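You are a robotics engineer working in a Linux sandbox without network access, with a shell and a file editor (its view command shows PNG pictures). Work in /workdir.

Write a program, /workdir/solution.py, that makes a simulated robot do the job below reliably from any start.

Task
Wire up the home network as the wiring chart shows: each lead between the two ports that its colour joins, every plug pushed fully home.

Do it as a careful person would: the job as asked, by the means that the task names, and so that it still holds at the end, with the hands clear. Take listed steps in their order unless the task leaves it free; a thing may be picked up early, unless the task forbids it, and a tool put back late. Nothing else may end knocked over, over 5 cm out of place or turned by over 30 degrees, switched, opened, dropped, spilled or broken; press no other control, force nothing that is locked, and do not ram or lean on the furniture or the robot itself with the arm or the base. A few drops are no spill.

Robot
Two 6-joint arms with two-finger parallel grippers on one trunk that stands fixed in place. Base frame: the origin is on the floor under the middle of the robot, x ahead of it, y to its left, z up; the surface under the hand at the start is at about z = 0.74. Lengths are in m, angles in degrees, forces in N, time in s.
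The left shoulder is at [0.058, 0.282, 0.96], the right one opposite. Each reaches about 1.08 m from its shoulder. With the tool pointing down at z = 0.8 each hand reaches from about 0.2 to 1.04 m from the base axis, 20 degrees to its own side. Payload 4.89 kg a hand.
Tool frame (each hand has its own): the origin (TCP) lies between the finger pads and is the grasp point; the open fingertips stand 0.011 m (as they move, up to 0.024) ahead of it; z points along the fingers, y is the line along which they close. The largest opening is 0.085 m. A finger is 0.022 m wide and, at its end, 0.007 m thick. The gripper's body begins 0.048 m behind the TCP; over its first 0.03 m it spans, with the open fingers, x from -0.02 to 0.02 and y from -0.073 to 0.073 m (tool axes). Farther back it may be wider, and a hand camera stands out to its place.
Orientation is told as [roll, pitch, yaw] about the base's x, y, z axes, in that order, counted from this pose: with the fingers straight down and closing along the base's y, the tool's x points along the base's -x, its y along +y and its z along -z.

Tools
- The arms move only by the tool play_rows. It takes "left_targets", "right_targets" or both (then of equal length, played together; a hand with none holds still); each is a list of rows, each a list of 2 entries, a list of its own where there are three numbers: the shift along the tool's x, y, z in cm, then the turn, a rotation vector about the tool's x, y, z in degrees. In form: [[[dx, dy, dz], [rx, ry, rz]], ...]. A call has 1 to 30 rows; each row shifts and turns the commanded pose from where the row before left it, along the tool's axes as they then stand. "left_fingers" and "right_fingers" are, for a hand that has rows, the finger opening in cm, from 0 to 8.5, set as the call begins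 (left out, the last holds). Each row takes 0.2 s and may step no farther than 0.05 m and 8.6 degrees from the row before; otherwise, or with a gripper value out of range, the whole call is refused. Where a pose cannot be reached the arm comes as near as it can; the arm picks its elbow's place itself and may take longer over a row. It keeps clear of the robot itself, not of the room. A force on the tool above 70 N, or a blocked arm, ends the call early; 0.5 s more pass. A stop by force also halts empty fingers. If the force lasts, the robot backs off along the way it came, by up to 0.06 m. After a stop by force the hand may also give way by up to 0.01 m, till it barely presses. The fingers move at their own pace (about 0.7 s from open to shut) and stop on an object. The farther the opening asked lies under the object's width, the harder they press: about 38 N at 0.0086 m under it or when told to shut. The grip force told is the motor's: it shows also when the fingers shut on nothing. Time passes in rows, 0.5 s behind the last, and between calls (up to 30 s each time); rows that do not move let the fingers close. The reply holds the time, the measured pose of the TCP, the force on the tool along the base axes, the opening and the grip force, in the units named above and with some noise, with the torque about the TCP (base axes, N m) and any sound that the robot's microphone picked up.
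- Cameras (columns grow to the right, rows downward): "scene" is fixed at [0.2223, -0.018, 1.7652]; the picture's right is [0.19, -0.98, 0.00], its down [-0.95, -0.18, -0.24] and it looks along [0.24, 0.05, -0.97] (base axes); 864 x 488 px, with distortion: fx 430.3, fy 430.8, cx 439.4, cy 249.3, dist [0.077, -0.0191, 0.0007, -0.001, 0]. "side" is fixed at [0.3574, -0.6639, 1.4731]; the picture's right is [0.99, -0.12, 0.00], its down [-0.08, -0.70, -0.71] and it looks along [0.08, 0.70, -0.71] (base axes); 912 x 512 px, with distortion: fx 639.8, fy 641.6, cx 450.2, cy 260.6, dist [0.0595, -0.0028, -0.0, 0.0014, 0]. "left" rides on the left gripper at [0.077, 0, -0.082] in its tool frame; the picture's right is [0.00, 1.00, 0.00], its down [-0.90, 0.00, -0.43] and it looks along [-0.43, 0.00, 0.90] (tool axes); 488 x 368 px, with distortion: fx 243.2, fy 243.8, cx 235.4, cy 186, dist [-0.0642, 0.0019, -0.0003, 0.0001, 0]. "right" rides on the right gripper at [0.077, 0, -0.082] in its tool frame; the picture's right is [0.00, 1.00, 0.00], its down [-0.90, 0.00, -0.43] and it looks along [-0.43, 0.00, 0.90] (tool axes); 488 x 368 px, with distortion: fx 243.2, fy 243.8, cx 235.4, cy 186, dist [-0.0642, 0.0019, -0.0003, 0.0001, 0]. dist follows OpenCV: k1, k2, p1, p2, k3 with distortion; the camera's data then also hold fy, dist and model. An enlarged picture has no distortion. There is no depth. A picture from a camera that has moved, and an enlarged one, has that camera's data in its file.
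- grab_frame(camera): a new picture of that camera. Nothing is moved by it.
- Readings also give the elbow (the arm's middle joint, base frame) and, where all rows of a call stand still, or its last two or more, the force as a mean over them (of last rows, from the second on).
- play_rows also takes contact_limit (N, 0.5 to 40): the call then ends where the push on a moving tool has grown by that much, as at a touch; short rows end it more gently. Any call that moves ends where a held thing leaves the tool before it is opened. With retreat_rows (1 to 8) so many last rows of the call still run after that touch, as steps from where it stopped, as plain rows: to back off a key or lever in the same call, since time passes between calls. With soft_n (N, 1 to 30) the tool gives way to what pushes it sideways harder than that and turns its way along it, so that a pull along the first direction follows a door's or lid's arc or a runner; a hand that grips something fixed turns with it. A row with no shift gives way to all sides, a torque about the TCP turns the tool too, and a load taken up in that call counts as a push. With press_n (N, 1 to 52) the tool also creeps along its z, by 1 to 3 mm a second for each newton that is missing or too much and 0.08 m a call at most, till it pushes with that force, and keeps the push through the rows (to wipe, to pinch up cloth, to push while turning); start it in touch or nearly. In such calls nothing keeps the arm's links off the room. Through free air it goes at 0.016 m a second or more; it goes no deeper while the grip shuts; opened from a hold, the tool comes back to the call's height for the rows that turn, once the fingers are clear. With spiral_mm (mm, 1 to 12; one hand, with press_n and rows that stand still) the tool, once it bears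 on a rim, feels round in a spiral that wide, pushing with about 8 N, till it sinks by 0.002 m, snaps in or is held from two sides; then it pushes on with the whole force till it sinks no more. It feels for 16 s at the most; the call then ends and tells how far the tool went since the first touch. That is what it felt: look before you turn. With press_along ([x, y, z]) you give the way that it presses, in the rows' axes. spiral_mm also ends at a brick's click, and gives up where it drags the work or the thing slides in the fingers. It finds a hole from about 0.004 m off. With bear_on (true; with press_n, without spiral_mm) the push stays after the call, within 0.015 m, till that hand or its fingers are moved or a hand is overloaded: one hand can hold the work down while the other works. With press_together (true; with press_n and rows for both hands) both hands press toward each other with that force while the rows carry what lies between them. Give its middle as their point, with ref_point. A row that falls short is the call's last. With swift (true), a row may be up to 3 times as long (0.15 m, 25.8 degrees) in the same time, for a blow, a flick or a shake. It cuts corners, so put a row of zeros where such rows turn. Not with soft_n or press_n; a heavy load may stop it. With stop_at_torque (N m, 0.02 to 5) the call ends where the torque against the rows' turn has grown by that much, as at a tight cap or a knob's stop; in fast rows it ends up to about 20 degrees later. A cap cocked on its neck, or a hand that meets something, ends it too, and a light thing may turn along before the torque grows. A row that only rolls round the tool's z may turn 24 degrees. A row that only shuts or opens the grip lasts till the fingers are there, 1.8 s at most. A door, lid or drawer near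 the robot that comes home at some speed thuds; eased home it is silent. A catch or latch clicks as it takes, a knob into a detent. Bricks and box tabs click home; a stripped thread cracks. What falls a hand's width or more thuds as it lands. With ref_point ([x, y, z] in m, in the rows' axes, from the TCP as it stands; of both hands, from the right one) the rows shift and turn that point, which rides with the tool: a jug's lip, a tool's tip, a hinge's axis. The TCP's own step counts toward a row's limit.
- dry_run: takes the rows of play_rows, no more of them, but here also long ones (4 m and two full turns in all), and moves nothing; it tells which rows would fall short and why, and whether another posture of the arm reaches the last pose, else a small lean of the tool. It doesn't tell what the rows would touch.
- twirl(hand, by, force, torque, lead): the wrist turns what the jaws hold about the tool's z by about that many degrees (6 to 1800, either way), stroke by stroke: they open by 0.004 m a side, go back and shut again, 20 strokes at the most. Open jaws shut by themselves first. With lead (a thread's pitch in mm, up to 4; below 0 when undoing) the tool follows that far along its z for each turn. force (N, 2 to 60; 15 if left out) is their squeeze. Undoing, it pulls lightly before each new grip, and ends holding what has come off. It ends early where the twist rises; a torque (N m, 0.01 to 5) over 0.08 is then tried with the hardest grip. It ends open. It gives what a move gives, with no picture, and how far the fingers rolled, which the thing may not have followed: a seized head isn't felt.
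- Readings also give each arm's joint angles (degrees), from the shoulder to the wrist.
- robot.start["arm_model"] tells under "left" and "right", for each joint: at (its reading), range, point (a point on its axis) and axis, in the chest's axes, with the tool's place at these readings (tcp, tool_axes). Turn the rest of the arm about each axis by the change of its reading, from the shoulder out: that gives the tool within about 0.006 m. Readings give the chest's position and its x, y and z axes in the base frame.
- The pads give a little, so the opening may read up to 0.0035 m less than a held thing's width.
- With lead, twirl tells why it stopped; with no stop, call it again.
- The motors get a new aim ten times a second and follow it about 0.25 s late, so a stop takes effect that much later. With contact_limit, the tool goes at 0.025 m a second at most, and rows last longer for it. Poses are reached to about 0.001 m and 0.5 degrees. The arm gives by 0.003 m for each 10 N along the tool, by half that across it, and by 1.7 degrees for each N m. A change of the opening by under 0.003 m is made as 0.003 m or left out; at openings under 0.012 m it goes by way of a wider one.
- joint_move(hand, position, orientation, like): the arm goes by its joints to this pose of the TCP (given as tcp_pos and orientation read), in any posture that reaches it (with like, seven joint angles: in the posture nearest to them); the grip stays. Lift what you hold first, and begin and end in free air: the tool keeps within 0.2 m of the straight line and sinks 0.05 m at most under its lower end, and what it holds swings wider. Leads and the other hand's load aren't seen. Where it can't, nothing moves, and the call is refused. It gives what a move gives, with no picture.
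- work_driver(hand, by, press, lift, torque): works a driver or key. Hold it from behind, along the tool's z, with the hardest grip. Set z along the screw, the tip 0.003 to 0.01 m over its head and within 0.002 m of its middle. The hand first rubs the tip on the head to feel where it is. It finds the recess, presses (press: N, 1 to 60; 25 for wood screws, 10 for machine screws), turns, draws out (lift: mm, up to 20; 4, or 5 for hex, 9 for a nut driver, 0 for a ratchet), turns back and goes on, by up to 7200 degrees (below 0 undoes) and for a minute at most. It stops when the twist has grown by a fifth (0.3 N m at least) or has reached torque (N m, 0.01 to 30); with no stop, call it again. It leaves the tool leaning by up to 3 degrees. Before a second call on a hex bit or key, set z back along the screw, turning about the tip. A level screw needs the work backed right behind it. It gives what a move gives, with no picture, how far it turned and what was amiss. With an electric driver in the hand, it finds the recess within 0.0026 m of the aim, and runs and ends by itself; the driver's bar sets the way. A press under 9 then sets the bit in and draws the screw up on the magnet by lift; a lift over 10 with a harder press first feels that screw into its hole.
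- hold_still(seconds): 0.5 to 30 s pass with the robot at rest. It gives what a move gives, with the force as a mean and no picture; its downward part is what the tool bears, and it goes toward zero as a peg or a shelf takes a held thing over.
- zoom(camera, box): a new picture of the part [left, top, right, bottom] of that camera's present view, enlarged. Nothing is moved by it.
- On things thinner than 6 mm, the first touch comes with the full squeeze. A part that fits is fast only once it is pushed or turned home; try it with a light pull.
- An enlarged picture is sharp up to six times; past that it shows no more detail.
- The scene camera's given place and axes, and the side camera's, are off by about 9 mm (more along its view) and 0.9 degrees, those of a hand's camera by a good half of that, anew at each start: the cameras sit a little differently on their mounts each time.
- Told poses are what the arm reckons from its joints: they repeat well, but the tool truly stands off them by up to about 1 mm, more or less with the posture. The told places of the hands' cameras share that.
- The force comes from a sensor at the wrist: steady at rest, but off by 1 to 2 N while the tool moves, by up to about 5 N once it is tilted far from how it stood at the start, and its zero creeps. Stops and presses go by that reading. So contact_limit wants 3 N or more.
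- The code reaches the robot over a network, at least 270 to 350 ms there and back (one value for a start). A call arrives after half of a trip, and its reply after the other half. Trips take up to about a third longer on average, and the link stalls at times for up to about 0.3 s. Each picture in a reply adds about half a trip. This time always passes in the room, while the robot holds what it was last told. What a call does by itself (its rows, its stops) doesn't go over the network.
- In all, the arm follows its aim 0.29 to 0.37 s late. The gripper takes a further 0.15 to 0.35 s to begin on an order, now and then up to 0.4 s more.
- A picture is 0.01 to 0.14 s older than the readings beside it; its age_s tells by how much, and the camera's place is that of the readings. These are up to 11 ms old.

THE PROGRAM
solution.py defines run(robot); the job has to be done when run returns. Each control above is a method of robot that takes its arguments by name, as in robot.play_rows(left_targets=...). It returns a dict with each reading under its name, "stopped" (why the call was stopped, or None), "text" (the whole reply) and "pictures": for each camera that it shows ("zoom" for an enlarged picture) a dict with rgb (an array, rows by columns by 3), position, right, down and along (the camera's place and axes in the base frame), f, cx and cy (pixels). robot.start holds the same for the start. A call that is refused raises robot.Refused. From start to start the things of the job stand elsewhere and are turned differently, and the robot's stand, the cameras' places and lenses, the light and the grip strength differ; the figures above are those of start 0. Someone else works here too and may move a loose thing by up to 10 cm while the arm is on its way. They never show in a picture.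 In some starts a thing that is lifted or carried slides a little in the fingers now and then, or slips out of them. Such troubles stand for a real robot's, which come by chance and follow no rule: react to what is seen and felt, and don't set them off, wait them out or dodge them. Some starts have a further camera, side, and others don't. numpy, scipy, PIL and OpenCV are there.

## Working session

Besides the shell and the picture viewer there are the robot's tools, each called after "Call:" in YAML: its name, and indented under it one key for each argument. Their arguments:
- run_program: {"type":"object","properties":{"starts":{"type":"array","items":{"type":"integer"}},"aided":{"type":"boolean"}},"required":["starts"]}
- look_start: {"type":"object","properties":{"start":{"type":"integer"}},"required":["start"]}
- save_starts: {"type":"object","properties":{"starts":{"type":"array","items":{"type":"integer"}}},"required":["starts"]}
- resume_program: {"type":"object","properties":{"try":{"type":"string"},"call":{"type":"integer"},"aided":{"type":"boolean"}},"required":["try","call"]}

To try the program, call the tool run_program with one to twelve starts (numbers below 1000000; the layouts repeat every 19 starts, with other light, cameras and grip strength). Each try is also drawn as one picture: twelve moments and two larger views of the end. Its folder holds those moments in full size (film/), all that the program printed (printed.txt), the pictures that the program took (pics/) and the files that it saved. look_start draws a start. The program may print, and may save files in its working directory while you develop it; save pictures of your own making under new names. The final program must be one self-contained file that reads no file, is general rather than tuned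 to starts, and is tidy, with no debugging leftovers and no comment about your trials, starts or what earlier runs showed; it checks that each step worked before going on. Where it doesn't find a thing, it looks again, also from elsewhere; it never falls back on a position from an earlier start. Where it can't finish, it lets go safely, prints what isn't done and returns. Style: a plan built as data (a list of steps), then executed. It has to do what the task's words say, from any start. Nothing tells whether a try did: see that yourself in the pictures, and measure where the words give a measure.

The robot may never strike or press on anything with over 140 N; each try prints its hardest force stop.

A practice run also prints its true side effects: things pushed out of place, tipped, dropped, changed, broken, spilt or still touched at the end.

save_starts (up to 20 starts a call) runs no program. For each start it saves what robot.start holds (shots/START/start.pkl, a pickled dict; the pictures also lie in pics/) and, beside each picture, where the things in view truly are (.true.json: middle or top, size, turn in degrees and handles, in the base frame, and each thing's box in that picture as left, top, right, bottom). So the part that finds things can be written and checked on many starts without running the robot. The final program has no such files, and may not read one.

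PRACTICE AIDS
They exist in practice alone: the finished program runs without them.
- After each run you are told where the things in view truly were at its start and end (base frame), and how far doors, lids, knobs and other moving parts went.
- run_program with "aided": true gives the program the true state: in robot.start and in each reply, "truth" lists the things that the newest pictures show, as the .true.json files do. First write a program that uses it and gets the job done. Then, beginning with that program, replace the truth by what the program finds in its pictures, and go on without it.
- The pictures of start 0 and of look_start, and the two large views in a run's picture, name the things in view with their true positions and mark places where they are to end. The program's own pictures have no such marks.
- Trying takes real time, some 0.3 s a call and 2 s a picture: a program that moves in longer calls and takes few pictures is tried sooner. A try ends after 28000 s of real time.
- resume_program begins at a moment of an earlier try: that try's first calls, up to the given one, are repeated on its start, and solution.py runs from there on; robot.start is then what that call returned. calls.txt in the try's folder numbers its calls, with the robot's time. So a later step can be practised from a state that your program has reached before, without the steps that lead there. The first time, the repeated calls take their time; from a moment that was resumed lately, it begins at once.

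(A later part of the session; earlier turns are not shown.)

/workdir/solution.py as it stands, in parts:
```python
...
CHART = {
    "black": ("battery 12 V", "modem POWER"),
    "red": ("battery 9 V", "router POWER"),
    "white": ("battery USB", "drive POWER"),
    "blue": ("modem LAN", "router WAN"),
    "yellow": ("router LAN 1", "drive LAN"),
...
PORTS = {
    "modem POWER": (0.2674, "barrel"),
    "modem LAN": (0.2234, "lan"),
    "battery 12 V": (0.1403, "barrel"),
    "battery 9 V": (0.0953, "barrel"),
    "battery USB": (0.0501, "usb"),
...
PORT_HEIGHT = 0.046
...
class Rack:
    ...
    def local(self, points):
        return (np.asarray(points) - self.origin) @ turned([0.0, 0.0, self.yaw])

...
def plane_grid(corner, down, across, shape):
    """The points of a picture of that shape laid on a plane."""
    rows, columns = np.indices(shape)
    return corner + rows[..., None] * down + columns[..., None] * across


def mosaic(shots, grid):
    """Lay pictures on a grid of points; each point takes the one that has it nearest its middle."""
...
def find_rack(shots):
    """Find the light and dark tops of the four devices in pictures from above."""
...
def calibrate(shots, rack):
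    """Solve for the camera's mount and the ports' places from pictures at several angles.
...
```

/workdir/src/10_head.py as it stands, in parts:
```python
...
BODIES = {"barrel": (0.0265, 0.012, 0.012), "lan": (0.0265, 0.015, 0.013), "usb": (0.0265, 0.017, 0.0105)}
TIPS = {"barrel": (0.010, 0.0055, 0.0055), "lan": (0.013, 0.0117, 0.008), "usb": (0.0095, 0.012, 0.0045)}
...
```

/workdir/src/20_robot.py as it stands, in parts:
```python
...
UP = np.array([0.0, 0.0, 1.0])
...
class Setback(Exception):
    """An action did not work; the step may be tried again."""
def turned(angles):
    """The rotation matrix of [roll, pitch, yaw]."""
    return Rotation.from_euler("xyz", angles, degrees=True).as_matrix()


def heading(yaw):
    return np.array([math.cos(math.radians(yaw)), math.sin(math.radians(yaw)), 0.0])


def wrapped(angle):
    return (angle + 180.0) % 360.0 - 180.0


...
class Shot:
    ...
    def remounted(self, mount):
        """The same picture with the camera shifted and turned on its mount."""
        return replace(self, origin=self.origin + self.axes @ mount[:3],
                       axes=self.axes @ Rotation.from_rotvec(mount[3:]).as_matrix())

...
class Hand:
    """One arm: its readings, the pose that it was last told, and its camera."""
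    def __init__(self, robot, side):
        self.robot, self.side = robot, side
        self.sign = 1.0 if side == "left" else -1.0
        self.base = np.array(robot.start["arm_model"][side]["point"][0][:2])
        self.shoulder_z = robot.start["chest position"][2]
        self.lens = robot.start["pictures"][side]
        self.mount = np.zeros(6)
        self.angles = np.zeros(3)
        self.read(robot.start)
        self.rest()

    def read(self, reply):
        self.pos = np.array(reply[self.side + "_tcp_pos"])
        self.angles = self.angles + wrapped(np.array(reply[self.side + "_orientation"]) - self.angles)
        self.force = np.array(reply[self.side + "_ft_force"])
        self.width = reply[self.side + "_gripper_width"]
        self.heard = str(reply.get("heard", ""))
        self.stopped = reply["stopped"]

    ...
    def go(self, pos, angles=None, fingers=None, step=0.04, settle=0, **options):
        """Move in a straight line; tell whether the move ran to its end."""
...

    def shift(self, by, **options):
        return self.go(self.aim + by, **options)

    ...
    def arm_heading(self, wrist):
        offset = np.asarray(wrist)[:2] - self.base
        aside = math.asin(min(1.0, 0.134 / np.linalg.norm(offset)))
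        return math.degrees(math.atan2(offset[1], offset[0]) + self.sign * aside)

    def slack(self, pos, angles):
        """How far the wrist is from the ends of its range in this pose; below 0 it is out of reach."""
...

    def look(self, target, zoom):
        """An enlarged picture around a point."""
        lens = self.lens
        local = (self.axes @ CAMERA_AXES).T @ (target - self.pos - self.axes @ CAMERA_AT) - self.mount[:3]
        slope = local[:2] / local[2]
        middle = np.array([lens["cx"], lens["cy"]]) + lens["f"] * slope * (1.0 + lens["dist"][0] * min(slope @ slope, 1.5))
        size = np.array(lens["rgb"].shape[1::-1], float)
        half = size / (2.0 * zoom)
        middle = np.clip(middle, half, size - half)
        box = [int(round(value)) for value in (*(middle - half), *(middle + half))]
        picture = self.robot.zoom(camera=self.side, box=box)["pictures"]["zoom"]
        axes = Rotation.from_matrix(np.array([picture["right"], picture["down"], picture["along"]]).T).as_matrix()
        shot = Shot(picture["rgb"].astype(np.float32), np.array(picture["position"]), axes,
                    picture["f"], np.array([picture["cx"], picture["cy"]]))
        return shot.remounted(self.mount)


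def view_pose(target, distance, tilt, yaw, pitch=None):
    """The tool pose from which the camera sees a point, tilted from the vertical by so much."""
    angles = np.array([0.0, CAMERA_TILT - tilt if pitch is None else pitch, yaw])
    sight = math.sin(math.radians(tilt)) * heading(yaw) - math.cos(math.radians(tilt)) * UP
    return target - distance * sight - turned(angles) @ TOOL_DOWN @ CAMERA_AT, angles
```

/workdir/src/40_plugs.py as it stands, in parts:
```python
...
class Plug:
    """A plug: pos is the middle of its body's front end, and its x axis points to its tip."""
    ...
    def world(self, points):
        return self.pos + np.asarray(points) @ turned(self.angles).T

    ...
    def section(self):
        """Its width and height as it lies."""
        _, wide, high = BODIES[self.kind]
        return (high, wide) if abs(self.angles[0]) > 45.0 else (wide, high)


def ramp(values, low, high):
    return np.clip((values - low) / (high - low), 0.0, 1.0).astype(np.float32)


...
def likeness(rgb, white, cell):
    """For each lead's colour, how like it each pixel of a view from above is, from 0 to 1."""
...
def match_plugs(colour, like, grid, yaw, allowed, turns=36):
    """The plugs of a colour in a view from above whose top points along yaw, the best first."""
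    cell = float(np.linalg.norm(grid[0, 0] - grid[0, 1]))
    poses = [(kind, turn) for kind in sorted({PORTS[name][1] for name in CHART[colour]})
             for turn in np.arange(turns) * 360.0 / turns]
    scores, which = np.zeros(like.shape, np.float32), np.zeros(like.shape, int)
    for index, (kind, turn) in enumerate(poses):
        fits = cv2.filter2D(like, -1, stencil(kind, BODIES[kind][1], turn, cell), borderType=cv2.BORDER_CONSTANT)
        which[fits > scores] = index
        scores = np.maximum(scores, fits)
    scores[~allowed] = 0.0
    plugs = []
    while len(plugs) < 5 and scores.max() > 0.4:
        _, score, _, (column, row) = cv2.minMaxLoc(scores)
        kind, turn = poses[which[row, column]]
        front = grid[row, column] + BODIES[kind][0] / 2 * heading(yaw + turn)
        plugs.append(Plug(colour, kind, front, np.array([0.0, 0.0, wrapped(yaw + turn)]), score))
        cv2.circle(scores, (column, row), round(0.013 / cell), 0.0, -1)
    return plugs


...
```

View /workdir/view/inhand.png

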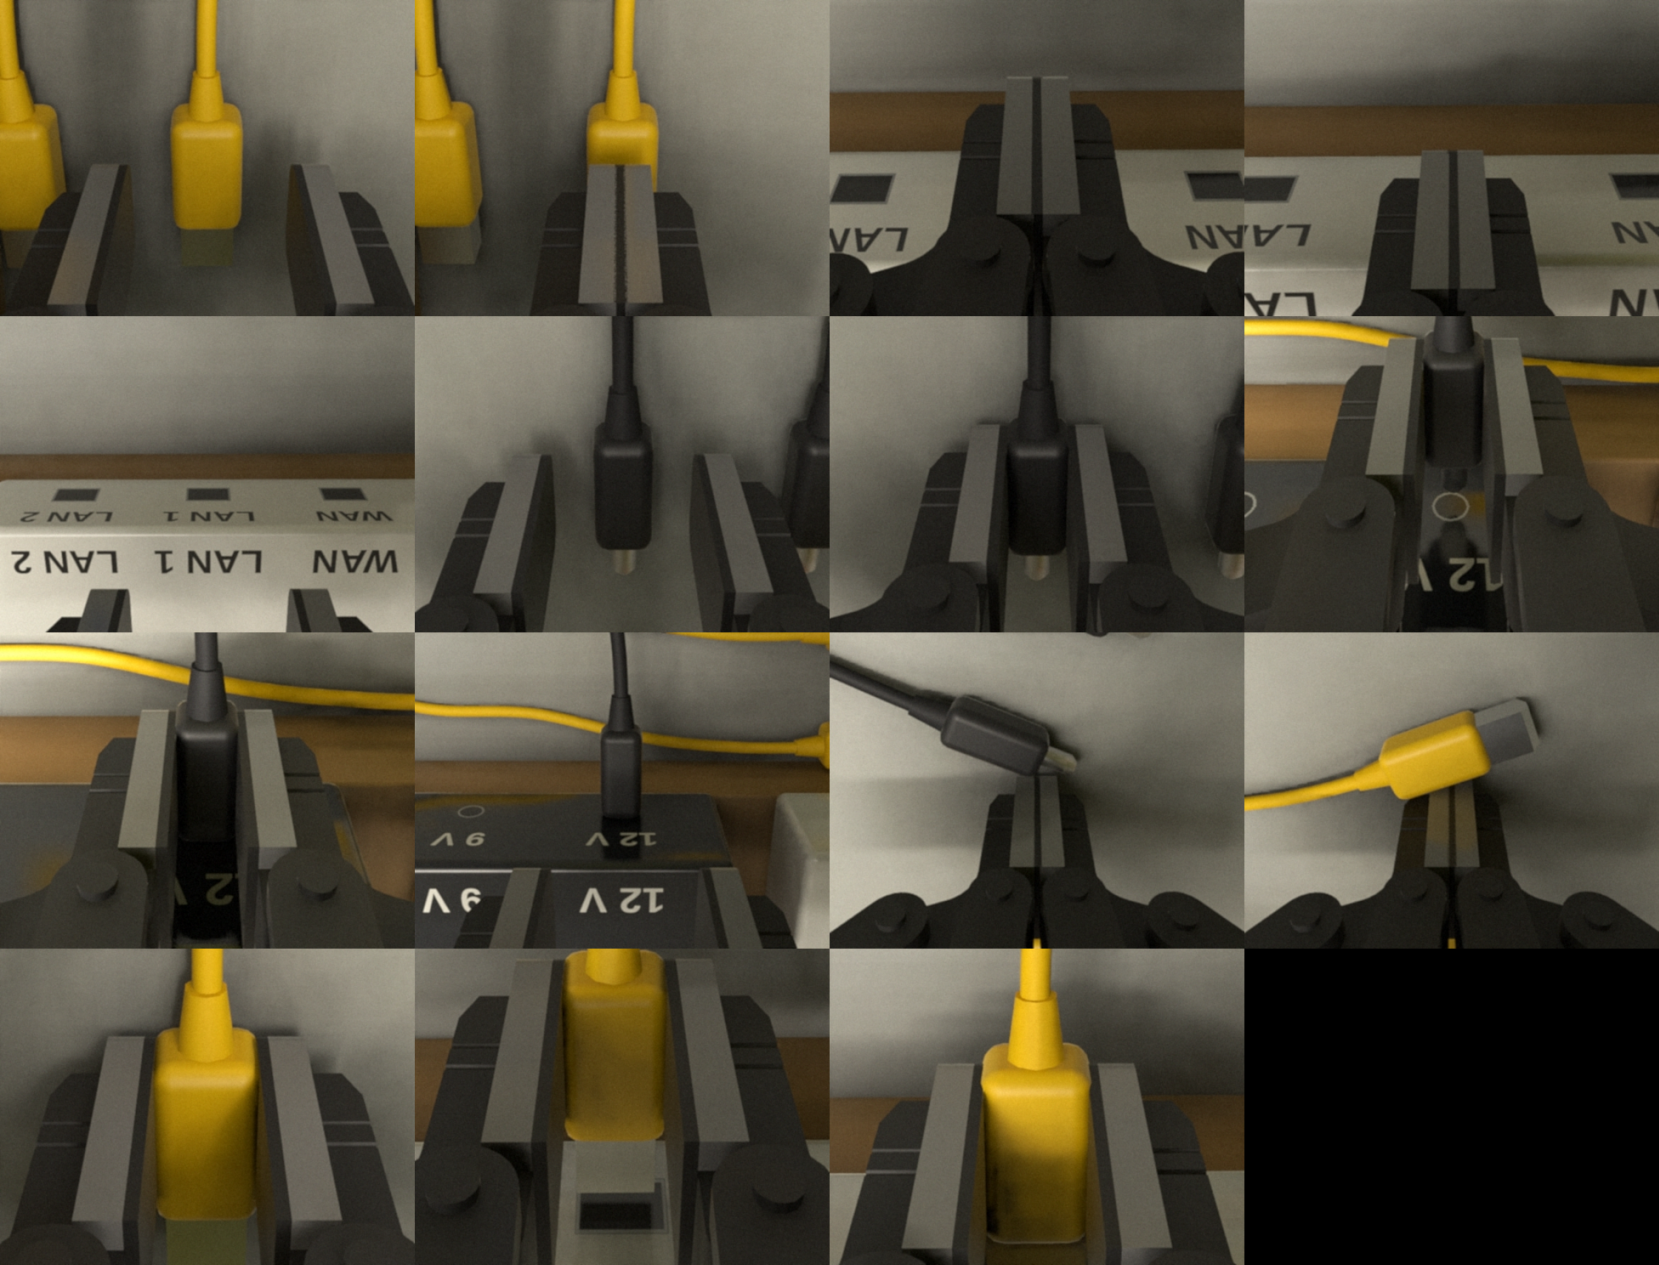

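```bash
cd /workdir; cut -c1-170 runs/004_start0/printed.txt | tail -42; cut -c1-200 runs/006_start0/printed.txt | tail -45
```

```text
push [ 0.5971 -0.1017  0.8255] [0.3, 0.2, -0.1] f [-1.3  0.7  0.4] tq [-0.1, -0.02, 0.0] w 0.0 27.5 None ['stops so far: 1, the hardest at 70 N']
push [ 0.5972 -0.1017  0.8255] [0.3, 0.4, -0.1] f [-5.5  0.2  1. ] tq [-0.09, 0.03, 0.01] w 0.0 28.5 None ['stops so far: 1, the hardest at 70 N']
push [ 0.5973 -0.1017  0.8256] [0.4, 0.7, -0.1] f [-12.5   3.4   2.4] tq [-0.1, 0.08, 0.05] w 0.0 27.8 None ['stops so far: 1, the hardest at 70 N']
push [ 0.5974 -0.1018  0.8256] [0.5, 0.9, -0.1] f [-17.8   3.4   3.2] tq [-0.05, 0.25, 0.07] w 0.0 28.2 None ['stops so far: 1, the hardest at 70 N']
    [('yellow plug', [0.561, 0.234, 0.746], 4.0, 90), ('yellow plug', [0.601, 0.236, 0.746], 4.0, 90)]
relax [ 0.5972 -0.1017  0.8252] [0.3, 0.3, -0.1] f [-3.9  1.   2.1] tq [-0.11, -0.05, 0.01] w 0.0 28.3 None ['stops so far: 1, the hardest at 70 N']
open [ 0.5973 -0.1024  0.8248] [0.2, 0.4, -0.1] f [-2.6 -1.4  0.2] tq [-0.14, 0.05, 0.03] w 0.0295 0.1 None ['stops so far: 1, the hardest at 70 N']
still [ 0.5973 -0.1024  0.8248] [0.2, 0.4, -0.1] f [-2.8 -1.7  0. ] tq [-0.11, 0.03, 0.03] w 0.0295 0.1 None ['stops so far: 1, the hardest at 70 N']
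lift [ 0.5982 -0.1014  0.895 ] [0.2, 0.1, 0.0] f [ 0.   0.3 -0.3] tq [-0.03, -0.01, -0.02] w 0.03 0.0 None ['stops so far: 1, the hardest at 70 N']
    [('yellow plug', [0.561, 0.234, 0.746], 4.0, 90), ('yellow plug', [0.601, 0.236, 0.746], 4.0, 90)]
hover [0.4548 0.2192 0.8802] [0.0, 0.0, 66.0] f [-0.1  0.  -0.3] tq [0.02, -0.03, -0.01] w 0.0268 0.0 None ['stops so far: 1, the hardest at 70 N']
low [0.4551 0.2191 0.7755] [0.2, -0.2, 65.9] f [-0.3  0.4  0.1] tq [-0.05, -0.07, -0.01] w 0.0268 0.1 None ['stops so far: 1, the hardest at 70 N']
touch [0.4555 0.2189 0.7639] [0.1, -0.2, 65.9] f [-0.5  0.2  0.5] tq [-0.02, -0.08, -0.01] w 0.0268 0.1 stopped in row 9 (left hand): the force on the tool changed by as 
up [0.4554 0.2199 0.7649] [0.1, -0.2, 65.9] f [-0.2  0.1  0.4] tq [-0.01, -0.03, -0.01] w 0.0268 0.1 None ['stops so far: 1, the hardest at 70 N']
shut [0.4554 0.2199 0.7649] [0.1, -0.2, 65.9] f [-0.3  0.   0.3] tq [0.0, -0.05, -0.02] w 0.012 37.8 None ['stops so far: 1, the hardest at 70 N']
still [0.4554 0.2199 0.7649] [0.1, -0.2, 65.9] f [-0.4  0.2  0.2] tq [-0.04, -0.07, -0.01] w 0.012 37.9 None ['stops so far: 1, the hardest at 70 N']
lift [0.455  0.2199 0.8601] [0.1, -0.2, 66.0] f [-0.5  0.7 -0.6] tq [-0.09, -0.08, -0.03] w 0.012 38.1 None ['stops so far: 1, the hardest at 70 N']
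    [('black plug', [0.42, 0.237, 0.746], -24.0, 90), ('black plug', [0.456, 0.221, 0.841], -24.0, 90)]
over [0.5641 0.1506 0.8596] [0.0, 0.0, 0.2] f [-0.4  0.3 -0.6] tq [-0.05, -0.08, -0.01] w 0.012 37.6 None ['stops so far: 1, the hardest at 70 N']
pre [0.5784 0.1507 0.8045] [0.0, 0.0, 0.3] f [-0.5  0.2  0. ] tq [-0.02, -0.1, 0.0] w 0.012 37.8 None ['stops so far: 1, the hardest at 70 N']
still [0.5783 0.1507 0.8046] [0.0, 0.0, 0.3] f [-0.4  0.4  0.1] tq [-0.04, -0.08, 0.0] w 0.012 38.0 None ['stops so far: 1, the hardest at 70 N']
    [('black plug', [0.42, 0.237, 0.746], -24.0, 90), ('black plug', [0.58, 0.15, 0.786], -90.0, 90)]
push [0.5802 0.1514 0.8046] [0.0, 0.0, 0.3] f [-0.3  0.2  0.1] tq [-0.03, -0.05, 0.0] w 0.012 37.3 None ['stops so far: 1, the hardest at 70 N']
push [0.5822 0.1506 0.8044] [0.0, 0.0, 0.3] f [-0.3  0.5 -0.2] tq [-0.09, -0.05, -0.01] w 0.012 37.9 None ['stops so far: 1, the hardest at 70 N']
push [0.5837 0.1504 0.8049] [-0.2, 0.0, 0.1] f [-2.4 -1.8  1.5] tq [-0.11, -0.09, -0.06] w 0.012 37.9 None ['stops so far: 1, the hardest at 70 N']
push [0.5846 0.1501 0.805 ] [-0.1, 0.1, 0.2] f [-3.4 -0.9  1. ] tq [-0.12, -0.03, -0.04] w 0.012 38.2 None ['stops so far: 1, the hardest at 70 N']
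push [0.5856 0.1504 0.805 ] [-0.1, 0.3, 0.2] f [-7.8 -1.   1.6] tq [-0.11, -0.05, -0.04] w 0.012 38.2 None ['stops so far: 1, the hardest at 70 N']
push [0.5863 0.1503 0.8051] [-0.1, 0.5, 0.2] f [-12.   -1.    2.5] tq [-0.11, 0.03, -0.04] w 0.012 37.8 None ['stops so far: 1, the hardest at 70 N']
push [0.5876 0.1504 0.8051] [-0.1, 0.5, 0.1] f [-14.9  -0.9   5. ] tq [-0.13, 0.08, -0.04] w 0.012 37.8 None ['stops so far: 1, the hardest at 70 N']
push [0.5882 0.1504 0.8051] [-0.1, 0.7, 0.1] f [-18.6  -0.7   5.5] tq [-0.15, 0.13, -0.04] w 0.012 37.6 None ['stops so far: 1, the hardest at 70 N']
push [0.589  0.1502 0.8053] [0.0, 1.0, 0.2] f [-23.3   0.7   6.8] tq [-0.11, 0.17, 0.01] w 0.012 38.0 None ['stops so far: 1, the hardest at 70 N']
push [0.5927 0.1504 0.8051] [-0.1, 0.7, 0.2] f [-16.4  -0.3   5.4] tq [-0.09, 0.08, -0.02] w 0.012 37.8 None ['heard: snap', 'stops so far: 1, the hardest at 70 N']
push [0.5931 0.1503 0.8051] [0.0, 0.8, 0.1] f [-20.9   0.8   6.6] tq [-0.06, 0.11, -0.04] w 0.012 38.0 None ['stops so far: 1, the hardest at 70 N']
push [0.5931 0.1504 0.8051] [0.0, 0.9, 0.1] f [-28.    0.4   7.8] tq [-0.05, 0.08, -0.06] w 0.012 37.5 None ['stops so far: 1, the hardest at 70 N']
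push [0.5934 0.1503 0.8052] [0.0, 1.2, 0.1] f [-33.9  -0.1   9. ] tq [-0.07, 0.2, -0.03] w 0.012 38.2 None ['stops so far: 1, the hardest at 70 N']
push [0.5939 0.1502 0.8049] [0.1, 1.7, 0.1] f [-38.5   1.4   9.4] tq [0.0, 0.34, -0.03] w 0.012 37.7 None ['stops so far: 1, the hardest at 70 N']
    [('black plug', [0.42, 0.237, 0.746], -24.0, 90), ('black plug', [0.595, 0.15, 0.786], -90.0, 90)]
relax [0.5936 0.1504 0.8043] [-0.1, 0.4, 0.1] f [-3.5 -0.4 -0.5] tq [-0.08, 0.09, -0.09] w 0.012 37.7 None ['stops so far: 1, the hardest at 70 N']
open [0.5945 0.1507 0.8044] [0.0, -0.1, 0.1] f [-1.1  0.3  0.2] tq [-0.05, -0.17, -0.01] w 0.0281 0.0 None ['stops so far: 1, the hardest at 70 N']
still [0.5944 0.1507 0.8044] [0.0, -0.1, 0.1] f [-1.   0.2 -0.2] tq [-0.04, -0.16, -0.01] w 0.0281 0.1 None ['stops so far: 1, the hardest at 70 N']
lift [0.5944 0.1516 0.8749] [0.0, -0.2, 0.1] f [-0.5  0.2 -0.7] tq [-0.02, -0.07, -0.03] w 0.0281 0.0 None ['stops so far: 1, the hardest at 70 N']
    [('black plug', [0.42, 0.237, 0.746], -24.0, 90), ('black plug', [0.595, 0.15, 0.786], -90.0, 91)]
```

```bash
cd /workdir; cut -c1-150 runs/006_start0/printed.txt | tail -30; cut -c1-400 runs/007_start0/printed.txt | grep -i -E "push|spir|probe|touch" | head -24; cat runs/004_start0/printed.txt | grep touch | cut -c60-400
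```

```text
 0.1] tq [-0.05, 0.0, -0.01] w 0.03 0.0 stopped in row 3 (left hand): the force on the tool changed by as much as was asked; the commanded pose now lies on the row's line, as far along as the tool got ['stops so far: 1, the hardest at 70 N', "stopped in row 3 (left hand): the force on the tool changed by as much as was asked; the commanded
  0.5] tq [-0.02, -0.08, -0.01] w 0.0268 0.1 stopped in row 9 (left hand): the force on the tool changed by as much as was asked; the commanded pose now lies on the row's line, as far along as the tool got ['stops so far: 1, the hardest at 70 N', "stopped in row 9 (left hand): the force on the tool changed by as much as was asked; the comm
```

```bash
cd /workdir; python - <<'E'
s=open('src/20_robot.py').read()
s=s.replace('''        self.mount = np.zeros(6)
        self.angles = np.zeros(3)
''','''        self.mount, self.rack, self.white = np.zeros(6), None, np.ones(3)
        self.angles = np.zeros(3)
''')
s=s.replace('''    def shift(self, by, **options):''','''    def travel(self, pos, angles, **options):
        """Move like go, but round the space that is too near to the shoulder."""
        middle, turn = (self.aim + pos) / 2, (self.aim_angles + angles) / 2
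        outward = np.r_[middle[:2] - self.base, 0.0]
        if np.linalg.norm(outward) < 0.4 and self.slack(middle, turn) < 0.015:
            if not self.go(middle + 0.06 * outward / np.linalg.norm(outward), turn, **options):
                return False
        return self.go(pos, angles, **options)

    def shift(self, by, **options):''')
s=s.replace('''    def look(self, target, zoom):''','''    def yaw_for(self, pos, yaw):
        """The tool's yaw that is nearest to this one within the wrist's range."""
        facing = self.arm_heading(pos)
        return facing + float(np.clip(wrapped(yaw - facing), -165.0, 165.0))

    def look(self, target, zoom):''')
open('src/20_robot.py','w').write(s)
E
cat > src/50_hand.py <<'E'

# ---------------------------------------------------------------- handling one plug

FINGER_REACH = 0.024
GRIP_BACK = 0.0145
TRAVEL_HEIGHT = 0.125
RACK_HEIGHT = 0.082


@dataclass
class Grip:
    """Where a held plug's front end lies from the TCP (x ahead, z up), and how it is pitched."""
    plug: Plug
    offset: np.ndarray
    pitch: float

    def plug_in(self, hand):
        return replace(self.plug, pos=hand.pos + turned(hand.angles) @ self.offset,
                       angles=hand.angles + [self.plug.angles[0], self.pitch, 0.0])

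    def tool_pose(self, front, yaw):
        """The tool pose in which the plug lies level with its front end at that point."""
        angles = np.array([0.0, -self.pitch, yaw])
        return front - turned(angles) @ self.offset, angles


def over(hand, pos, height=TRAVEL_HEIGHT):
    return np.array([pos[0], pos[1], hand.rack.origin[2] + height])


def gripper_points(pos, yaw, opening):
    """Points on the sides of the upright gripper and under its camera."""
    heights = np.arange(-FINGER_REACH, 0.0701, 0.004)
    knees = [-FINGER_REACH, -0.005, 0.027, 0.07]
    wide = np.interp(heights, knees, [opening / 2 + 0.007, opening / 2 + 0.017, opening / 2 + 0.033, 0.066])
    deep = np.interp(heights, knees, [0.011, 0.013, 0.015, 0.02])
    points = [np.c_[x * deep, y * wide, heights] for x in (-1, 1) for y in np.linspace(-1, 1, 9)]
    points.append(np.array([[x, y, 0.062] for x in (-0.1, -0.055) for y in (-0.025, 0.025)]))
    return pos + np.concatenate(points) @ turned([0.0, 0.0, yaw]).T


def has_room(rack, seated, pos, yaw, opening):
    """Whether the upright gripper can come down to this pose past the devices and the plugs in them."""
    x, y, z = rack.local(gripper_points(pos, yaw, opening)).T
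    hits = (x > -0.002) & (np.abs(y) < 0.315) & (z < RACK_HEIGHT)
    for name in seated:
        half = np.where(x > -0.04, 0.011, 0.005)
        hits |= (x > -0.06) & (np.abs(y - PORTS[name][0]) < half) & (z < PORT_HEIGHT + half)
    return not hits.any()


def grasp_pose(hand, plug):
    """The TCP's place and yaw for gripping a plug, and the opening that the fingers come down with."""
    wide, high = plug.section
    pos = plug.world([-GRIP_BACK, 0.0, 0.0])
    pos[2] = max(pos[2] - min(high / 2, 0.006), hand.rack.origin[2]) + FINGER_REACH + 0.0008
    yaw = hand.yaw_for(pos, plug.angles[2])
    return pos, yaw, wide + 0.012 + 0.0005 * abs(wrapped(yaw - plug.angles[2]))


def top_view(shots, white, middle, yaw, extent, cell):
    """The likeness maps of a level rectangle round a point, its grid of points, and which were seen."""
    ahead, left = heading(yaw), heading(yaw + 90.0)
    shape = tuple(round(side / cell) for side in extent)
    grid = plane_grid(middle + extent[0] / 2 * ahead + extent[1] / 2 * left, -cell * ahead, -cell * left, shape)
    image, seen = mosaic(shots, grid)
    image[~seen] = np.median(image[seen], axis=0)
    return likeness(image, white, cell), grid, seen


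def examine(hand, plug):
    """Look at a plug from nearby, from two sides, and give its exact kind and pose."""
    pos, yaw, opening = grasp_pose(hand, plug)
    aside = heading(yaw + 90.0)
    if aside @ heading(hand.rack.yaw) > 0.0:
        aside = -aside
    shots = []
    for spot in (over(hand, pos + 0.06 * aside, TRAVEL_HEIGHT + 0.02), over(hand, pos)):
        hand.travel(spot, [0.0, 0.0, yaw], fingers=opening, settle=2)
        shots.append(hand.look(plug.middle, 3.0))
    like, grid, seen = top_view(shots[1:], hand.white, plug.middle, yaw, (0.13, 0.13), 0.0008)
    near = seen & (np.linalg.norm(grid - plug.middle, axis=-1) < 0.018)
    fits = []
    for match in match_plugs(plug.colour, like[plug.colour], grid, yaw, near)[:2]:
        for kind in kinds_of(plug.colour):
            for roll in (0.0,) if kind == "barrel" else (0.0, 90.0):
                guess = replace(match, kind=kind, angles=match.angles + [roll, 0.0, 0.0])
                guess.pos = over(hand, guess.pos, guess.section[1] / 2)
                fit = fit_plug(guess, shots, hand.white, [0.004, 0.004, 0.002, 4.0, 5.0, 6.0])
                fits.append(replace(fit, score=fit.score - 0.0005 * roll))
    best = max(fits, key=lambda fit: fit.score, default=None)
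    if best is None or best.score < 0.4:
        raise Setback("no plug where one seemed to lie")
    return best


def lower(hand, pos, angles, limit=4.0):
    """Come down to a pose, the last part slowly; tell whether nothing was in the way."""
    return (hand.go(pos + 0.006 * UP, angles, step=0.005, contact_limit=limit)
            and hand.go(pos, angles, step=0.0015, settle=1, contact_limit=limit))


def rise(hand, fingers=None):
    if fingers is not None:
        hand.grip(fingers)
    if hand.aim[2] < over(hand, hand.aim)[2]:
        hand.go(over(hand, hand.aim), step=0.015)


def pick(hand, plug):
    """Grip a plug by the sides of its body."""
    pos, yaw, opening = grasp_pose(hand, plug)
    angles = np.array([0.0, 0.0, yaw])
    hand.go(over(hand, pos), angles, fingers=opening)
    if not hand.go(pos + 0.028 * UP, step=0.005, settle=1, contact_limit=5.0):
        raise Setback("something stands over the plug")
    again = fit_plug(plug, [hand.look(plug.middle, 3.5)], hand.white, [0.002, 0.002, 0.0002, 1.0, 1.0, 3.0])
    if again.score < 0.35 or np.linalg.norm(again.pos - plug.pos) > 0.003:
        raise Setback("the plug has moved")
    pos, angles[2], _ = grasp_pose(hand, again)
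    if not lower(hand, pos, angles):
        hand.shift(0.0005 * UP)
    width = hand.grip(0.0)
    if width < 0.007:
        raise Setback("the fingers shut on nothing")
    offset = turned(hand.angles).T @ (again.pos - hand.pos) * [1.0, 0.0, 1.0]
    roll = 0.0 if plug.kind == "barrel" or width > np.mean(BODIES[plug.kind][1:]) else 90.0
    return Grip(replace(again, angles=np.array([roll, 0.0, 0.0])), offset, again.angles[1] - hand.angles[1])


def carry(hand, pos, angles):
    """Lift the held plug and take it over a pose, stopping if its lead catches."""
    for spot, turn in ((over(hand, hand.aim), hand.aim_angles), (over(hand, pos), angles)):
        if not hand.travel(spot, turn, step=0.02, contact_limit=6.0):
            raise Setback("the plug slipped out" if hand.width < 0.007 else "the lead is caught")


def drag_out(hand, plug, seated):
    """Lay the shut fingertips on a plug that is too near to the devices, and draw it away from them."""
    rack = hand.rack
    x, y, _ = rack.local(plug.middle)
    pos = rack.world([min(x, -0.0175), y, plug.section[1] + FINGER_REACH])
    angles = np.array([0.0, 0.0, rack.yaw])
    if not has_room(rack, seated, pos, rack.yaw, 0.0):
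        raise Setback("the plug lies under another one")
    hand.go(over(hand, pos), angles, fingers=0.0)
    hand.go(pos + 0.008 * UP, step=0.005, contact_limit=4.0)
    if hand.stopped or hand.go(pos - 0.004 * UP, step=0.001, contact_limit=3.0):
        raise Setback("the fingertips did not meet the plug")
    way = -heading(rack.yaw) * (0.095 + x)
    if x > -0.013:
        way = -0.018 * heading(rack.yaw) - 0.035 * heading(plug.angles[2])
    hand.shift(-0.0007 * UP)
    hand.shift(way, step=0.003, contact_limit=12.0)
    rise(hand)
    return replace(plug, pos=plug.pos + way)


def put_down(hand, grip, front, yaw):
    """Lay the held plug on the table, its front end at that point."""
    pos, angles = grip.tool_pose(over(hand, front, grip.plug.section[1] / 2 + 0.001), yaw)
    pos[2] = max(pos[2], hand.rack.origin[2] + FINGER_REACH + 0.002)
    carry(hand, pos, angles)
    lower(hand, pos, angles)
    rise(hand, hand.width + 0.012)


def check_grip(hand, grip, shot):
    """Measure the held plug in a picture; give the grip as it is now."""
    known = grip.plug_in(hand)
    seen = fit_plug(known, [shot], hand.white, [0.0015, 0.0005, 0.0005, 1.0, 3.0, 1.0], (0.002, 0.001, 0.0007, 0.0005))
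    pitch = seen.angles[1] - hand.angles[1]
    if np.linalg.norm(seen.pos - known.pos) > 0.002 or abs(pitch) > 6.0 or seen.score < 0.15:
        return None
    return Grip(grip.plug, turned(hand.angles).T @ (seen.pos - hand.pos), pitch)


def push_home(hand, grip, port, tip):
    """Push the plug on from just before its port; tell whether it went home."""
    inward = heading(hand.rack.yaw)
    idle, snapped, gap = hand.force @ inward, False, tip
    for _ in range(40):
        before = gap
        hand.shift(0.001 * inward)
        push = idle - hand.force @ inward
        gap = (port - grip.plug_in(hand).pos) @ inward
        snapped = snapped or "snap" in hand.heard or "click" in hand.heard
        stalled = before - gap < 0.0004
        if hand.stopped or push > 55.0 or (stalled and push > (25.0 if snapped else 14.0) and (snapped or gap > tip - 0.002)):
            break
    hand.go(hand.pos, hand.aim_angles)
    return snapped or gap < 0.001


def insert(hand, grip, name):
    """Bring the held plug before a port, line it up by sight and push it home; tell whether that worked."""
    rack = hand.rack
    port, inward, left = rack.port(name), heading(rack.yaw), heading(rack.yaw + 90.0)
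    tip = TIPS[grip.plug.kind][0]
    pos, angles = grip.tool_pose(port - (tip + 0.014) * inward, rack.yaw)
    carry(hand, pos, angles)
    if not hand.go(pos, step=0.005, settle=2, contact_limit=4.0):
        return False
    shot = hand.look(grip.plug_in(hand).world([-0.008, 0.0, 0.0]), 3.2)
    grip = check_grip(hand, grip, shot)
    if grip is None:
        return False
    seen = locate_port(shot, rack, name, port)
    port = port if seen is None else seen
    for across, up in ((0, 0), (0, 1.5), (0, -1.5), (1.2, 0), (-1.2, 0)):
        aim = port + 0.001 * (across * left + (up + 0.3) * UP)
        hand.place(*grip.tool_pose(aim - (tip + 0.003) * inward, rack.yaw), step=0.004)
        if push_home(hand, grip, port, tip):
            rise(hand, hand.width + 0.012)
            return True
        if hand.width < 0.007:
            raise Setback("the plug slipped out")
    hand.go(pos, angles, step=0.004)
    return False


def plug_gap(hand, colour, name):
    """How far the plug in a port stands out, as seen from above it; None if no plug shows there."""
    rack = hand.rack
    home = Plug(colour, PORTS[name][1], rack.port(name), np.array([0.0, 0.0, rack.yaw]))
    hand.travel(over(hand, home.world([0.01, 0.0, 0.0]), TRAVEL_HEIGHT + 0.02), home.angles, settle=2)
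    shot = hand.look(home.middle, 4.0)
    fits = [fit_plug(replace(home, pos=home.world([-gap, 0.0, 0.0])), [shot], hand.white,
                     [0.002, 0.001, 0.0002, 1.0, 1.0, 2.0], (0.002, 0.001, 0.0007, 0.0005)) for gap in (0.0, 0.004, 0.008)]
    best = max(fits, key=lambda fit: fit.score)
    return -rack.local(best.pos)[0] if best.score > 0.35 else None
E
cat > src/60_job.py <<'E'

# ---------------------------------------------------------------- the job

CALIBRATION_VIEWS = ((30.0, 0.0, 0.27), (55.0, -30.0, 0.26), (55.0, 0.0, 0.24), (55.0, 30.0, 0.26))
TRIES = 8


class Job:
    """What is known of the workplace, and the steps that a plan can name."""

    def __init__(self, robot):
        self.hands = {side: Hand(robot, side) for side in ("left", "right")}
        self.hand = None
        self.seated = set()
        self.view = None

    def use(self, hand):
        """Let one hand work, with the other one out of its way."""
        if self.hand not in (None, hand):
            self.park(self.hand)
        self.hand = hand
        return hand

    def park(self, hand):
        if hand.rack is not None:
            rise(hand)
            hand.travel(hand.rack.world([-0.17, hand.sign * 0.2, 0.36]), [0.0, 0.0, 0.0])
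        hand.travel(np.array([0.38, hand.sign * 0.64, 1.22]), [0.0, 0.0, hand.sign * 20.0])

    def find_devices(self):
        for ahead, height in ((0.48, 1.25), (0.42, 1.3), (0.55, 1.25)):
            shots = []
            for hand in self.hands.values():
                hand.go(np.array([ahead, hand.sign * 0.2, height]), [0.0, 5.0, 0.0], settle=2)
                shots.append(hand.look(np.array([ahead + 0.14, hand.sign * 0.1, 0.8]), 1.3))
            rack = find_rack(shots)
            if rack is not None:
                for hand in self.hands.values():
                    self.park(hand)
                    hand.rack = rack
                return
        raise Setback("the devices were not found")

    def calibrate_camera(self, side):
        hand = self.use(self.hands[side])
        rack, shots, places = hand.rack, [], [0.19, -0.03]
        hand.travel(rack.world([-0.15, hand.sign * 0.2, 0.3]), [0.0, 0.0, rack.yaw])
        for tilt, yaw, distance in CALIBRATION_VIEWS:
            for place in places:
                target = rack.world([0.0, hand.sign * place, PORT_HEIGHT])
                hand.go(*view_pose(target, distance, tilt, rack.yaw + hand.sign * yaw), settle=2)
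                shots.append(hand.look(target, 1.7).remounted(-hand.mount))
            places.reverse()
        hand.go(rack.world([-0.17, hand.sign * 0.1, 0.3]), [0.0, 0.0, rack.yaw], settle=1)
        mount, rack, agreeing = calibrate(shots, rack)
        if agreeing < 20:
            raise Setback("too few ports were seen")
        hand.mount, hand.rack = mount, rack
        table = rack.world([-0.17, 0.0, 0.0])
        hand.white = np.median(hand.look(table, 1.5).rgb.reshape(-1, 3), axis=0)
        hand.white /= hand.white.mean()

    def survey(self, aside=0.0):
        """Look over the table before the devices."""
        hand, rack = self.hand, self.hand.rack
        rise(hand)
        hand.travel(rack.world([-0.19, hand.sign * (0.04 + aside), 0.47]), [0.0, 2.0, rack.yaw], fingers=0.03, settle=2)
        shots = [hand.look(rack.world([x, y, 0.0]), 2.5) for x in (-0.09, -0.28) for y in (0.2, -0.2)]
        self.view = top_view(shots, hand.white, rack.world([-0.18, 0.0, 0.007]), rack.yaw, (0.44, 0.92), 0.001)

    def loose_plugs(self, colour):
        """The plugs of a lead that the last survey shows on the table."""
        like, grid, seen = self.view
        rack = self.hand.rack
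        x, y, _ = np.moveaxis(rack.local(grid), -1, 0)
        plugs = match_plugs(colour, like[colour], grid, rack.yaw, seen & (x < -0.003) & (x > -0.355) & (y < 0.335) & (y > -0.345))
        plugs = [plug for plug in plugs if plug.score > 0.55]
        return plugs[:sum(name not in self.seated for name in CHART[colour])]

    def reach(self, hand, plug=None, name=None):
        """The least slack that a hand has at a plug and at a port."""
        poses = []
        if plug is not None:
            poses.append(grasp_pose(hand, plug)[:2])
        if name is not None:
            poses.append((hand.rack.port(name) + 0.019 * UP, hand.rack.yaw))
        return min(hand.slack(spot, [0.0, 0.0, yaw]) for pos, yaw in poses for spot in (pos, over(hand, pos)))

    def choose_plug(self, colour, name, attempt):
        """The loose plug for a port: the one of its kind, or on its side of the lead."""
        self.survey((0.0, 0.12, -0.06)[attempt % 3])
        plugs = self.loose_plugs(colour)
        if len(kinds_of(colour)) > 1 and len(plugs) > 1:
            return max(plugs, key=lambda plug: plug.kind == PORTS[name][1])
        if not plugs:
            raise Setback("no loose plug was seen")
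        side = 1.0 if PORTS[name][0] == max(PORTS[end][0] for end in CHART[colour]) else -1.0
        return max(plugs, key=lambda plug: side * plug.pos @ heading(plugs[0].angles[2] + 90.0))

    def clear_spot(self, hand, plug, name):
        """A bare place on the table near a port, where this hand can lay a plug and one can take it on."""
        like, grid, seen = self.view
        bare = cv2.distanceTransform((seen & (np.maximum.reduce(list(like.values())) < 0.6)).astype(np.uint8), cv2.DIST_L2, 3)
        best = (-np.inf, None)
        for row in range(125, 330, 10):
            for column in range(170, 751, 10):
                laid = replace(plug, pos=grid[row, column] + 0.01 * heading(hand.rack.yaw), angles=np.array([0.0, 0.0, hand.rack.yaw]))
                worth = min(bare[row, column], 35.0) * 0.01 - np.linalg.norm(laid.pos - hand.rack.port(name))
                if worth > best[0] and min(self.reach(hand, laid), max(self.reach(other, laid, name) for other in self.hands.values())) > 0.02:
                    best = (worth, laid)
        if best[1] is None:
            raise Setback("there is no place to lay the plug")
        return best[1]

    def try_connect(self, colour, name, attempt):
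        plug = self.choose_plug(colour, name, attempt)
        hand = max(self.hands.values(), key=lambda each: (self.reach(each, plug, name) > 0.01, each is self.hand and self.reach(each, plug, name) > 0.04,
                                                          self.reach(each, plug)))
        self.use(hand)
        plug = examine(hand, plug)
        for _ in range(3):
            if has_room(hand.rack, self.seated, *grasp_pose(hand, plug)):
                break
            plug = examine(hand, drag_out(hand, plug, self.seated))
        else:
            raise Setback("there is no room to grip the plug")
        grip = pick(hand, plug)
        fit = plug.kind == PORTS[name][1] and abs(hand.width - BODIES[plug.kind][1]) < 0.0009
        if fit and self.reach(hand, name=name) > 0.005 and insert(hand, grip, name):
            gap = plug_gap(hand, colour, name)
            if gap is None or gap > 0.0015:
                raise Setback("the plug is not home")
            return
        spot = self.clear_spot(hand, plug, name)
        put_down(hand, grip, spot.pos, spot.angles[2])
        raise Setback("the plug was laid down for a new grip")

    def connect(self, colour, name):
        for attempt in range(TRIES):
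            try:
                self.try_connect(colour, name, attempt)
                self.seated.add(name)
                return
            except Setback as setback:
                print(f"{colour} lead, {name}: {setback}")
                self.let_go()

    def let_go(self):
        hand = self.hand
        if 0.007 < hand.width < 0.022 and hand.squeeze > 5.0:
            hand.shift(-0.03 * heading(hand.rack.yaw), step=0.005, contact_limit=6.0)
            lower(hand, over(hand, hand.aim, FINGER_REACH + 0.003), hand.aim_angles)
        rise(hand, 0.03)

    def wiring_plan(self):
        """One step for each port: the leads nearest to the devices first."""
        self.survey()
        rack = self.hand.rack
        places = {colour: [rack.local(plug.pos) for plug in self.loose_plugs(colour)] or [np.array([-1.0, 0.0, 0.0])] for colour in CHART}
        plan = []
        for colour in sorted(CHART, key=lambda colour: -np.mean(places[colour], axis=0)[0]):
            side = np.mean(places[colour], axis=0)[1]
            plan += [("connect", colour, name) for name in sorted(CHART[colour], key=lambda name: abs(PORTS[name][0] - side))]
        return plan


def run(robot):
    job = Job(robot)
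    for step, *arguments in [("find_devices",), ("calibrate_camera", "right"), ("calibrate_camera", "left")]:
        getattr(job, step)(*arguments)
    for step, *arguments in job.wiring_plan():
        getattr(job, step)(*arguments)
    job.park(job.hand)
E
python - <<'E'
s=open('/workdir/src/40_plugs.py').read()
s=s.replace('''def ramp(values''','''def kinds_of(colour):
    return sorted({PORTS[name][1] for name in CHART[colour]})


def ramp(values''')
s=s.replace('''    poses = [(kind, turn) for kind in sorted({PORTS[name][1] for name in CHART[colour]})
             for turn in np.arange(turns) * 360.0 / turns]''','''    poses = [(kind, turn) for kind in kinds_of(colour) for turn in np.arange(turns) * 360.0 / turns]''')
open('/workdir/src/40_plugs.py','w').write(s)
s=open('/workdir/src/20_robot.py').read()
s=s.replace('''        self.heard =''','''        self.squeeze = reply[self.side + "_finger_force"]
        self.heard =''')
open('/workdir/src/20_robot.py','w').write(s)
E
cat > dev/hooks.py <<'E'

# ================= dev hooks
import pickle as _pk, time as _time, os as _os, builtins as _b, traceback as _tb
np.set_printoptions(precision=4,suppress=True,linewidth=200)
_OUT=None; _S=dict(n=0,t=0.0,truth=[],depth=0,calls=0,t0=_time.time())
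def say(*a):
    global _OUT
    if _OUT is None: _OUT=open('out.txt','w'); _os.makedirs('shots',exist_ok=True)
    _b.print(f"[{_S['t']:5.0f} c{_S['calls']} p{_S['n']}]"+' '*_S['depth'],*a,file=_OUT,flush=True)
def print(*a): say('PRINT',*a); _b.print(*a)
class _Spy:
    def __init__(s,r): s._r=r; s.start=r.start
    def __getattr__(s,k):
        f=getattr(s._r,k)
        def g(**kw):
            rep=f(**kw); _S['calls']+=1
            if rep.get('t') is not None: _S['t']=rep['t']
            if k=='zoom': _S['truth']=[d for d in rep.get('truth',[]) if 'plug' in d['name']]
            h=rep.get('heard')
            if h: say('  heard',h)
            if rep.get('stopped') and 'as much as was asked' not in rep['stopped']: say('  STOP',rep['stopped'][:150])
            if 'out of reach' in rep.get('text',''): say('  REACH',[l for l in rep['text'].split('\n') if 'out of reach' in l][0][:200])
            return rep
        return g
def _fmt(v):
    if isinstance(v,Plug): return f"<{v.colour} {v.kind} {(v.middle*1000).round(1)} {v.angles.round(1)} s{v.score:.2f}>"
    if isinstance(v,Grip): return f"<grip {(v.offset*1000).round(2)} p{v.pitch:.1f} roll{v.plug.angles[0]:.0f}>"
    if isinstance(v,Hand): return v.side
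    if isinstance(v,(Job,Shot,set,Rack)): return ''
    if isinstance(v,(list,tuple)): return '('+' '.join(_fmt(x) for x in v)+')'
    if isinstance(v,float): return f"{v:.4f}"
    return str(v)
def _true(p):
    c=[d for d in _S['truth'] if d['name'].startswith(p.colour)]
    if not c: return 'no truth'
    ahead={'lan':0.0115,'barrel':0.0133,'usb':0.0135}[p.kind]
    m=p.world([-ahead,0,0]); d=min(c,key=lambda d:np.linalg.norm(np.array(d['centre'])-m))
    return f"err {((m-np.array(d['centre']))*1000).round(1)} yaw {wrapped(p.angles[2]-d['yaw']-90):.1f} tilt {d['tilt']}"
def _wrap(owner,name,extra=None):
    f=owner[name] if isinstance(owner,dict) else getattr(owner,name)
    def g(*a,**k):
        _S['depth']+=1
        try: r=f(*a,**k)
        except Setback as e:
            _S['depth']-=1; say(name,*[_fmt(x) for x in a],'SETBACK',e); raise
        _S['depth']-=1
        say(name,*[_fmt(x) for x in a if not isinstance(x,(Plug,Grip))],'->',_fmt(r),extra(a,r) if extra else '')
        return r
    if isinstance(owner,dict): owner[name]=g
    else: setattr(owner,name,g)
_look=Hand.look
def _look2(self,target,zoom):
    s=_look(self,target,zoom); _S['n']+=1
    if _OUT is None: say('start')
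    _pk.dump(dict(shot={**vars(s),'rgb':s.rgb.astype('u1')},truth=_S['truth'],pos=self.pos,angles=self.angles,width=self.width,white=self.white,side=self.side,
                  rack=vars(self.rack) if self.rack else None,target=target,by=_tb.extract_stack(limit=2)[0].name),open(f"shots/{_S['n']:03d}.pkl",'wb'))
    return s
Hand.look=_look2
_fit=fit_plug
def fit_plug(plug,shots,*a,**k):
    r=_fit(plug,shots,*a,**k)
    _pk.dump((_S['n'],vars(plug),vars(r)),open('fits.pkl','ab'))
    _S['fit']=(plug,r)
    return r
_play=Hand.play
def _play2(self,rows,fingers=None,**o):
    r=_play(self,rows,fingers,**o)
    if _S.get('trace'): say('    .',(self.pos*1000).round(1),self.angles.round(1),self.force.round(1),self.width)
    elif self.stopped: say('    stop at',(self.pos*1000).round(1),self.force.round(1),'w',self.width)
    return r
Hand.play=_play2
_push=push_home
def push_home(hand,grip,port,tip):
    rec=[]; old=Hand.play
    def p(self,*a,**k):
        r=old(self,*a,**k); d=(port-grip.plug_in(self).pos)*1000; rec.append((d,self.force.copy())); return r
    Hand.play=p
    try: return _push(hand,grip,port,tip)
    finally:
        Hand.play=old; k=min(3,len(rec)-1)
        say('  push dy,dz',rec[k][0][1:].round(1),'gap:force',' '.join(f"{d[0]:.1f}:{-f[0]:.0f}" for d,f in rec[2:]))
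_G=globals()
_wrap(_G,'examine',lambda a,r:_true(r))
_wrap(_G,'pick',lambda a,r:f"w {a[0].width} z {(a[0].pos[2]-a[0].rack.origin[2])*1000:.1f} s{_S['fit'][1].score:.2f} "+_true(_S['fit'][1]))
_wrap(_G,'check_grip',lambda a,r:f"s{_S['fit'][1].score:.2f} moved {((_S['fit'][1].pos-_S['fit'][0].pos)*1000).round(1)} {(_S['fit'][1].angles-_S['fit'][0].angles).round(1)} "+_true(_S['fit'][1]))
for _n in ('drag_out','put_down','insert','plug_gap'): _wrap(_G,_n)
_loc=locate_port
def locate_port(shot,rack,name,middle,*a,**k):
    r=_loc(shot,rack,name,middle,*a,**k)
    if _tb.extract_stack(limit=2)[0].name=='insert': say('  port',None if r is None else ((r-middle)*1000).round(1))
    return r
_wrap(Job,'calibrate_camera',lambda a,r:f"{a[0].hand.rack.origin} {a[0].hand.rack.yaw:.2f} {a[0].hand.white}")
for _n in ('loose_plugs','connect','wiring_plan'): _wrap(Job,_n)
_run=run
def run(robot):
    try: _run(_Spy(robot))
    except BaseException:
        say(_tb.format_exc()); raise
    finally: say('END real',round(_time.time()-_S['t0']))
E
cat > dev/build.sh <<'E'
#!/bin/bash
cd /workdir; cat src/*.py "$@" > solution.py; python -m py_compile solution.py && echo built $(wc -l < solution.py)
E
chmod +x dev/build.sh; dev/build.sh dev/hooks.py
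```

```text
built 1091
```

Call:
run_program:
  starts: [2]
  aided: true

```text
start 2: the program ran to its end; ended at 1120 s after 607 calls; force stops 0; side effects: none; picture: runs/009_start2/film.png
truly, at the start (base frame, m): black lead middle [0.441, 0.008, 0.743]; black plug middle [0.463, 0.148, 0.746], turned -14.0 degrees; black plug middle [0.501, 0.135, 0.746], turned -12.0 degrees; red lead middle [0.361, -0.192, 0.741]; red plug middle [0.387, -0.331, 0.746], turned -161.0 degrees; red plug middle [0.425, -0.318, 0.746], turned -161.0 degrees; white lead middle [0.433, 0.103, 0.744]; white plug middle [0.447, 0.242, 0.745], turned -14.0 degrees; white plug middle [0.486, 0.232, 0.746], turned -14.0 degrees; blue lead middle [0.492, -0.051, 0.743]; blue plug middle [0.507, -0.192, 0.746], turned -167.0 degrees; blue plug middle [0.547, -0.185, 0.746], turned -166.0 degrees; yellow lead middle [0.645, 0.037, 0.742]; yellow plug middle [0.623, 0.178, 0.746], turned 1.0 degrees; yellow plug middle [0.663, 0.179, 0.746], turned 1.0 degrees; spacer middle [0.448, -0.391, 0.746], turned 90.0 degrees
truly, at the end (base frame, m): black lead middle [0.635, 0.074, 0.778]; black plug middle [0.695, 0.227, 0.786], turned -89.0 degrees; black plug middle [0.695, 0.1, 0.786], turned -89.0 degrees; red lead middle [0.57, 0.004, 0.773]; red plug middle [0.695, -0.065, 0.786], turned -90.0 degrees; red plug middle [0.695, 0.055, 0.786], turned -90.0 degrees; white lead middle [0.634, -0.104, 0.774]; white plug middle [0.694, 0.01, 0.786], turned -90.0 degrees; white plug middle [0.695, -0.27, 0.786], turned -91.0 degrees; blue lead middle [0.642, 0.039, 0.771]; blue plug middle [0.696, -0.108, 0.786], turned -90.0 degrees; blue plug middle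 [0.696, 0.183, 0.786], turned -90.0 degrees; yellow lead middle [0.586, -0.195, 0.766]; yellow plug middle [0.696, -0.152, 0.786], turned -89.0 degrees; yellow plug middle [0.696, -0.312, 0.786], turned -90.0 degrees
blue lead, modem LAN: the lead is caught
```

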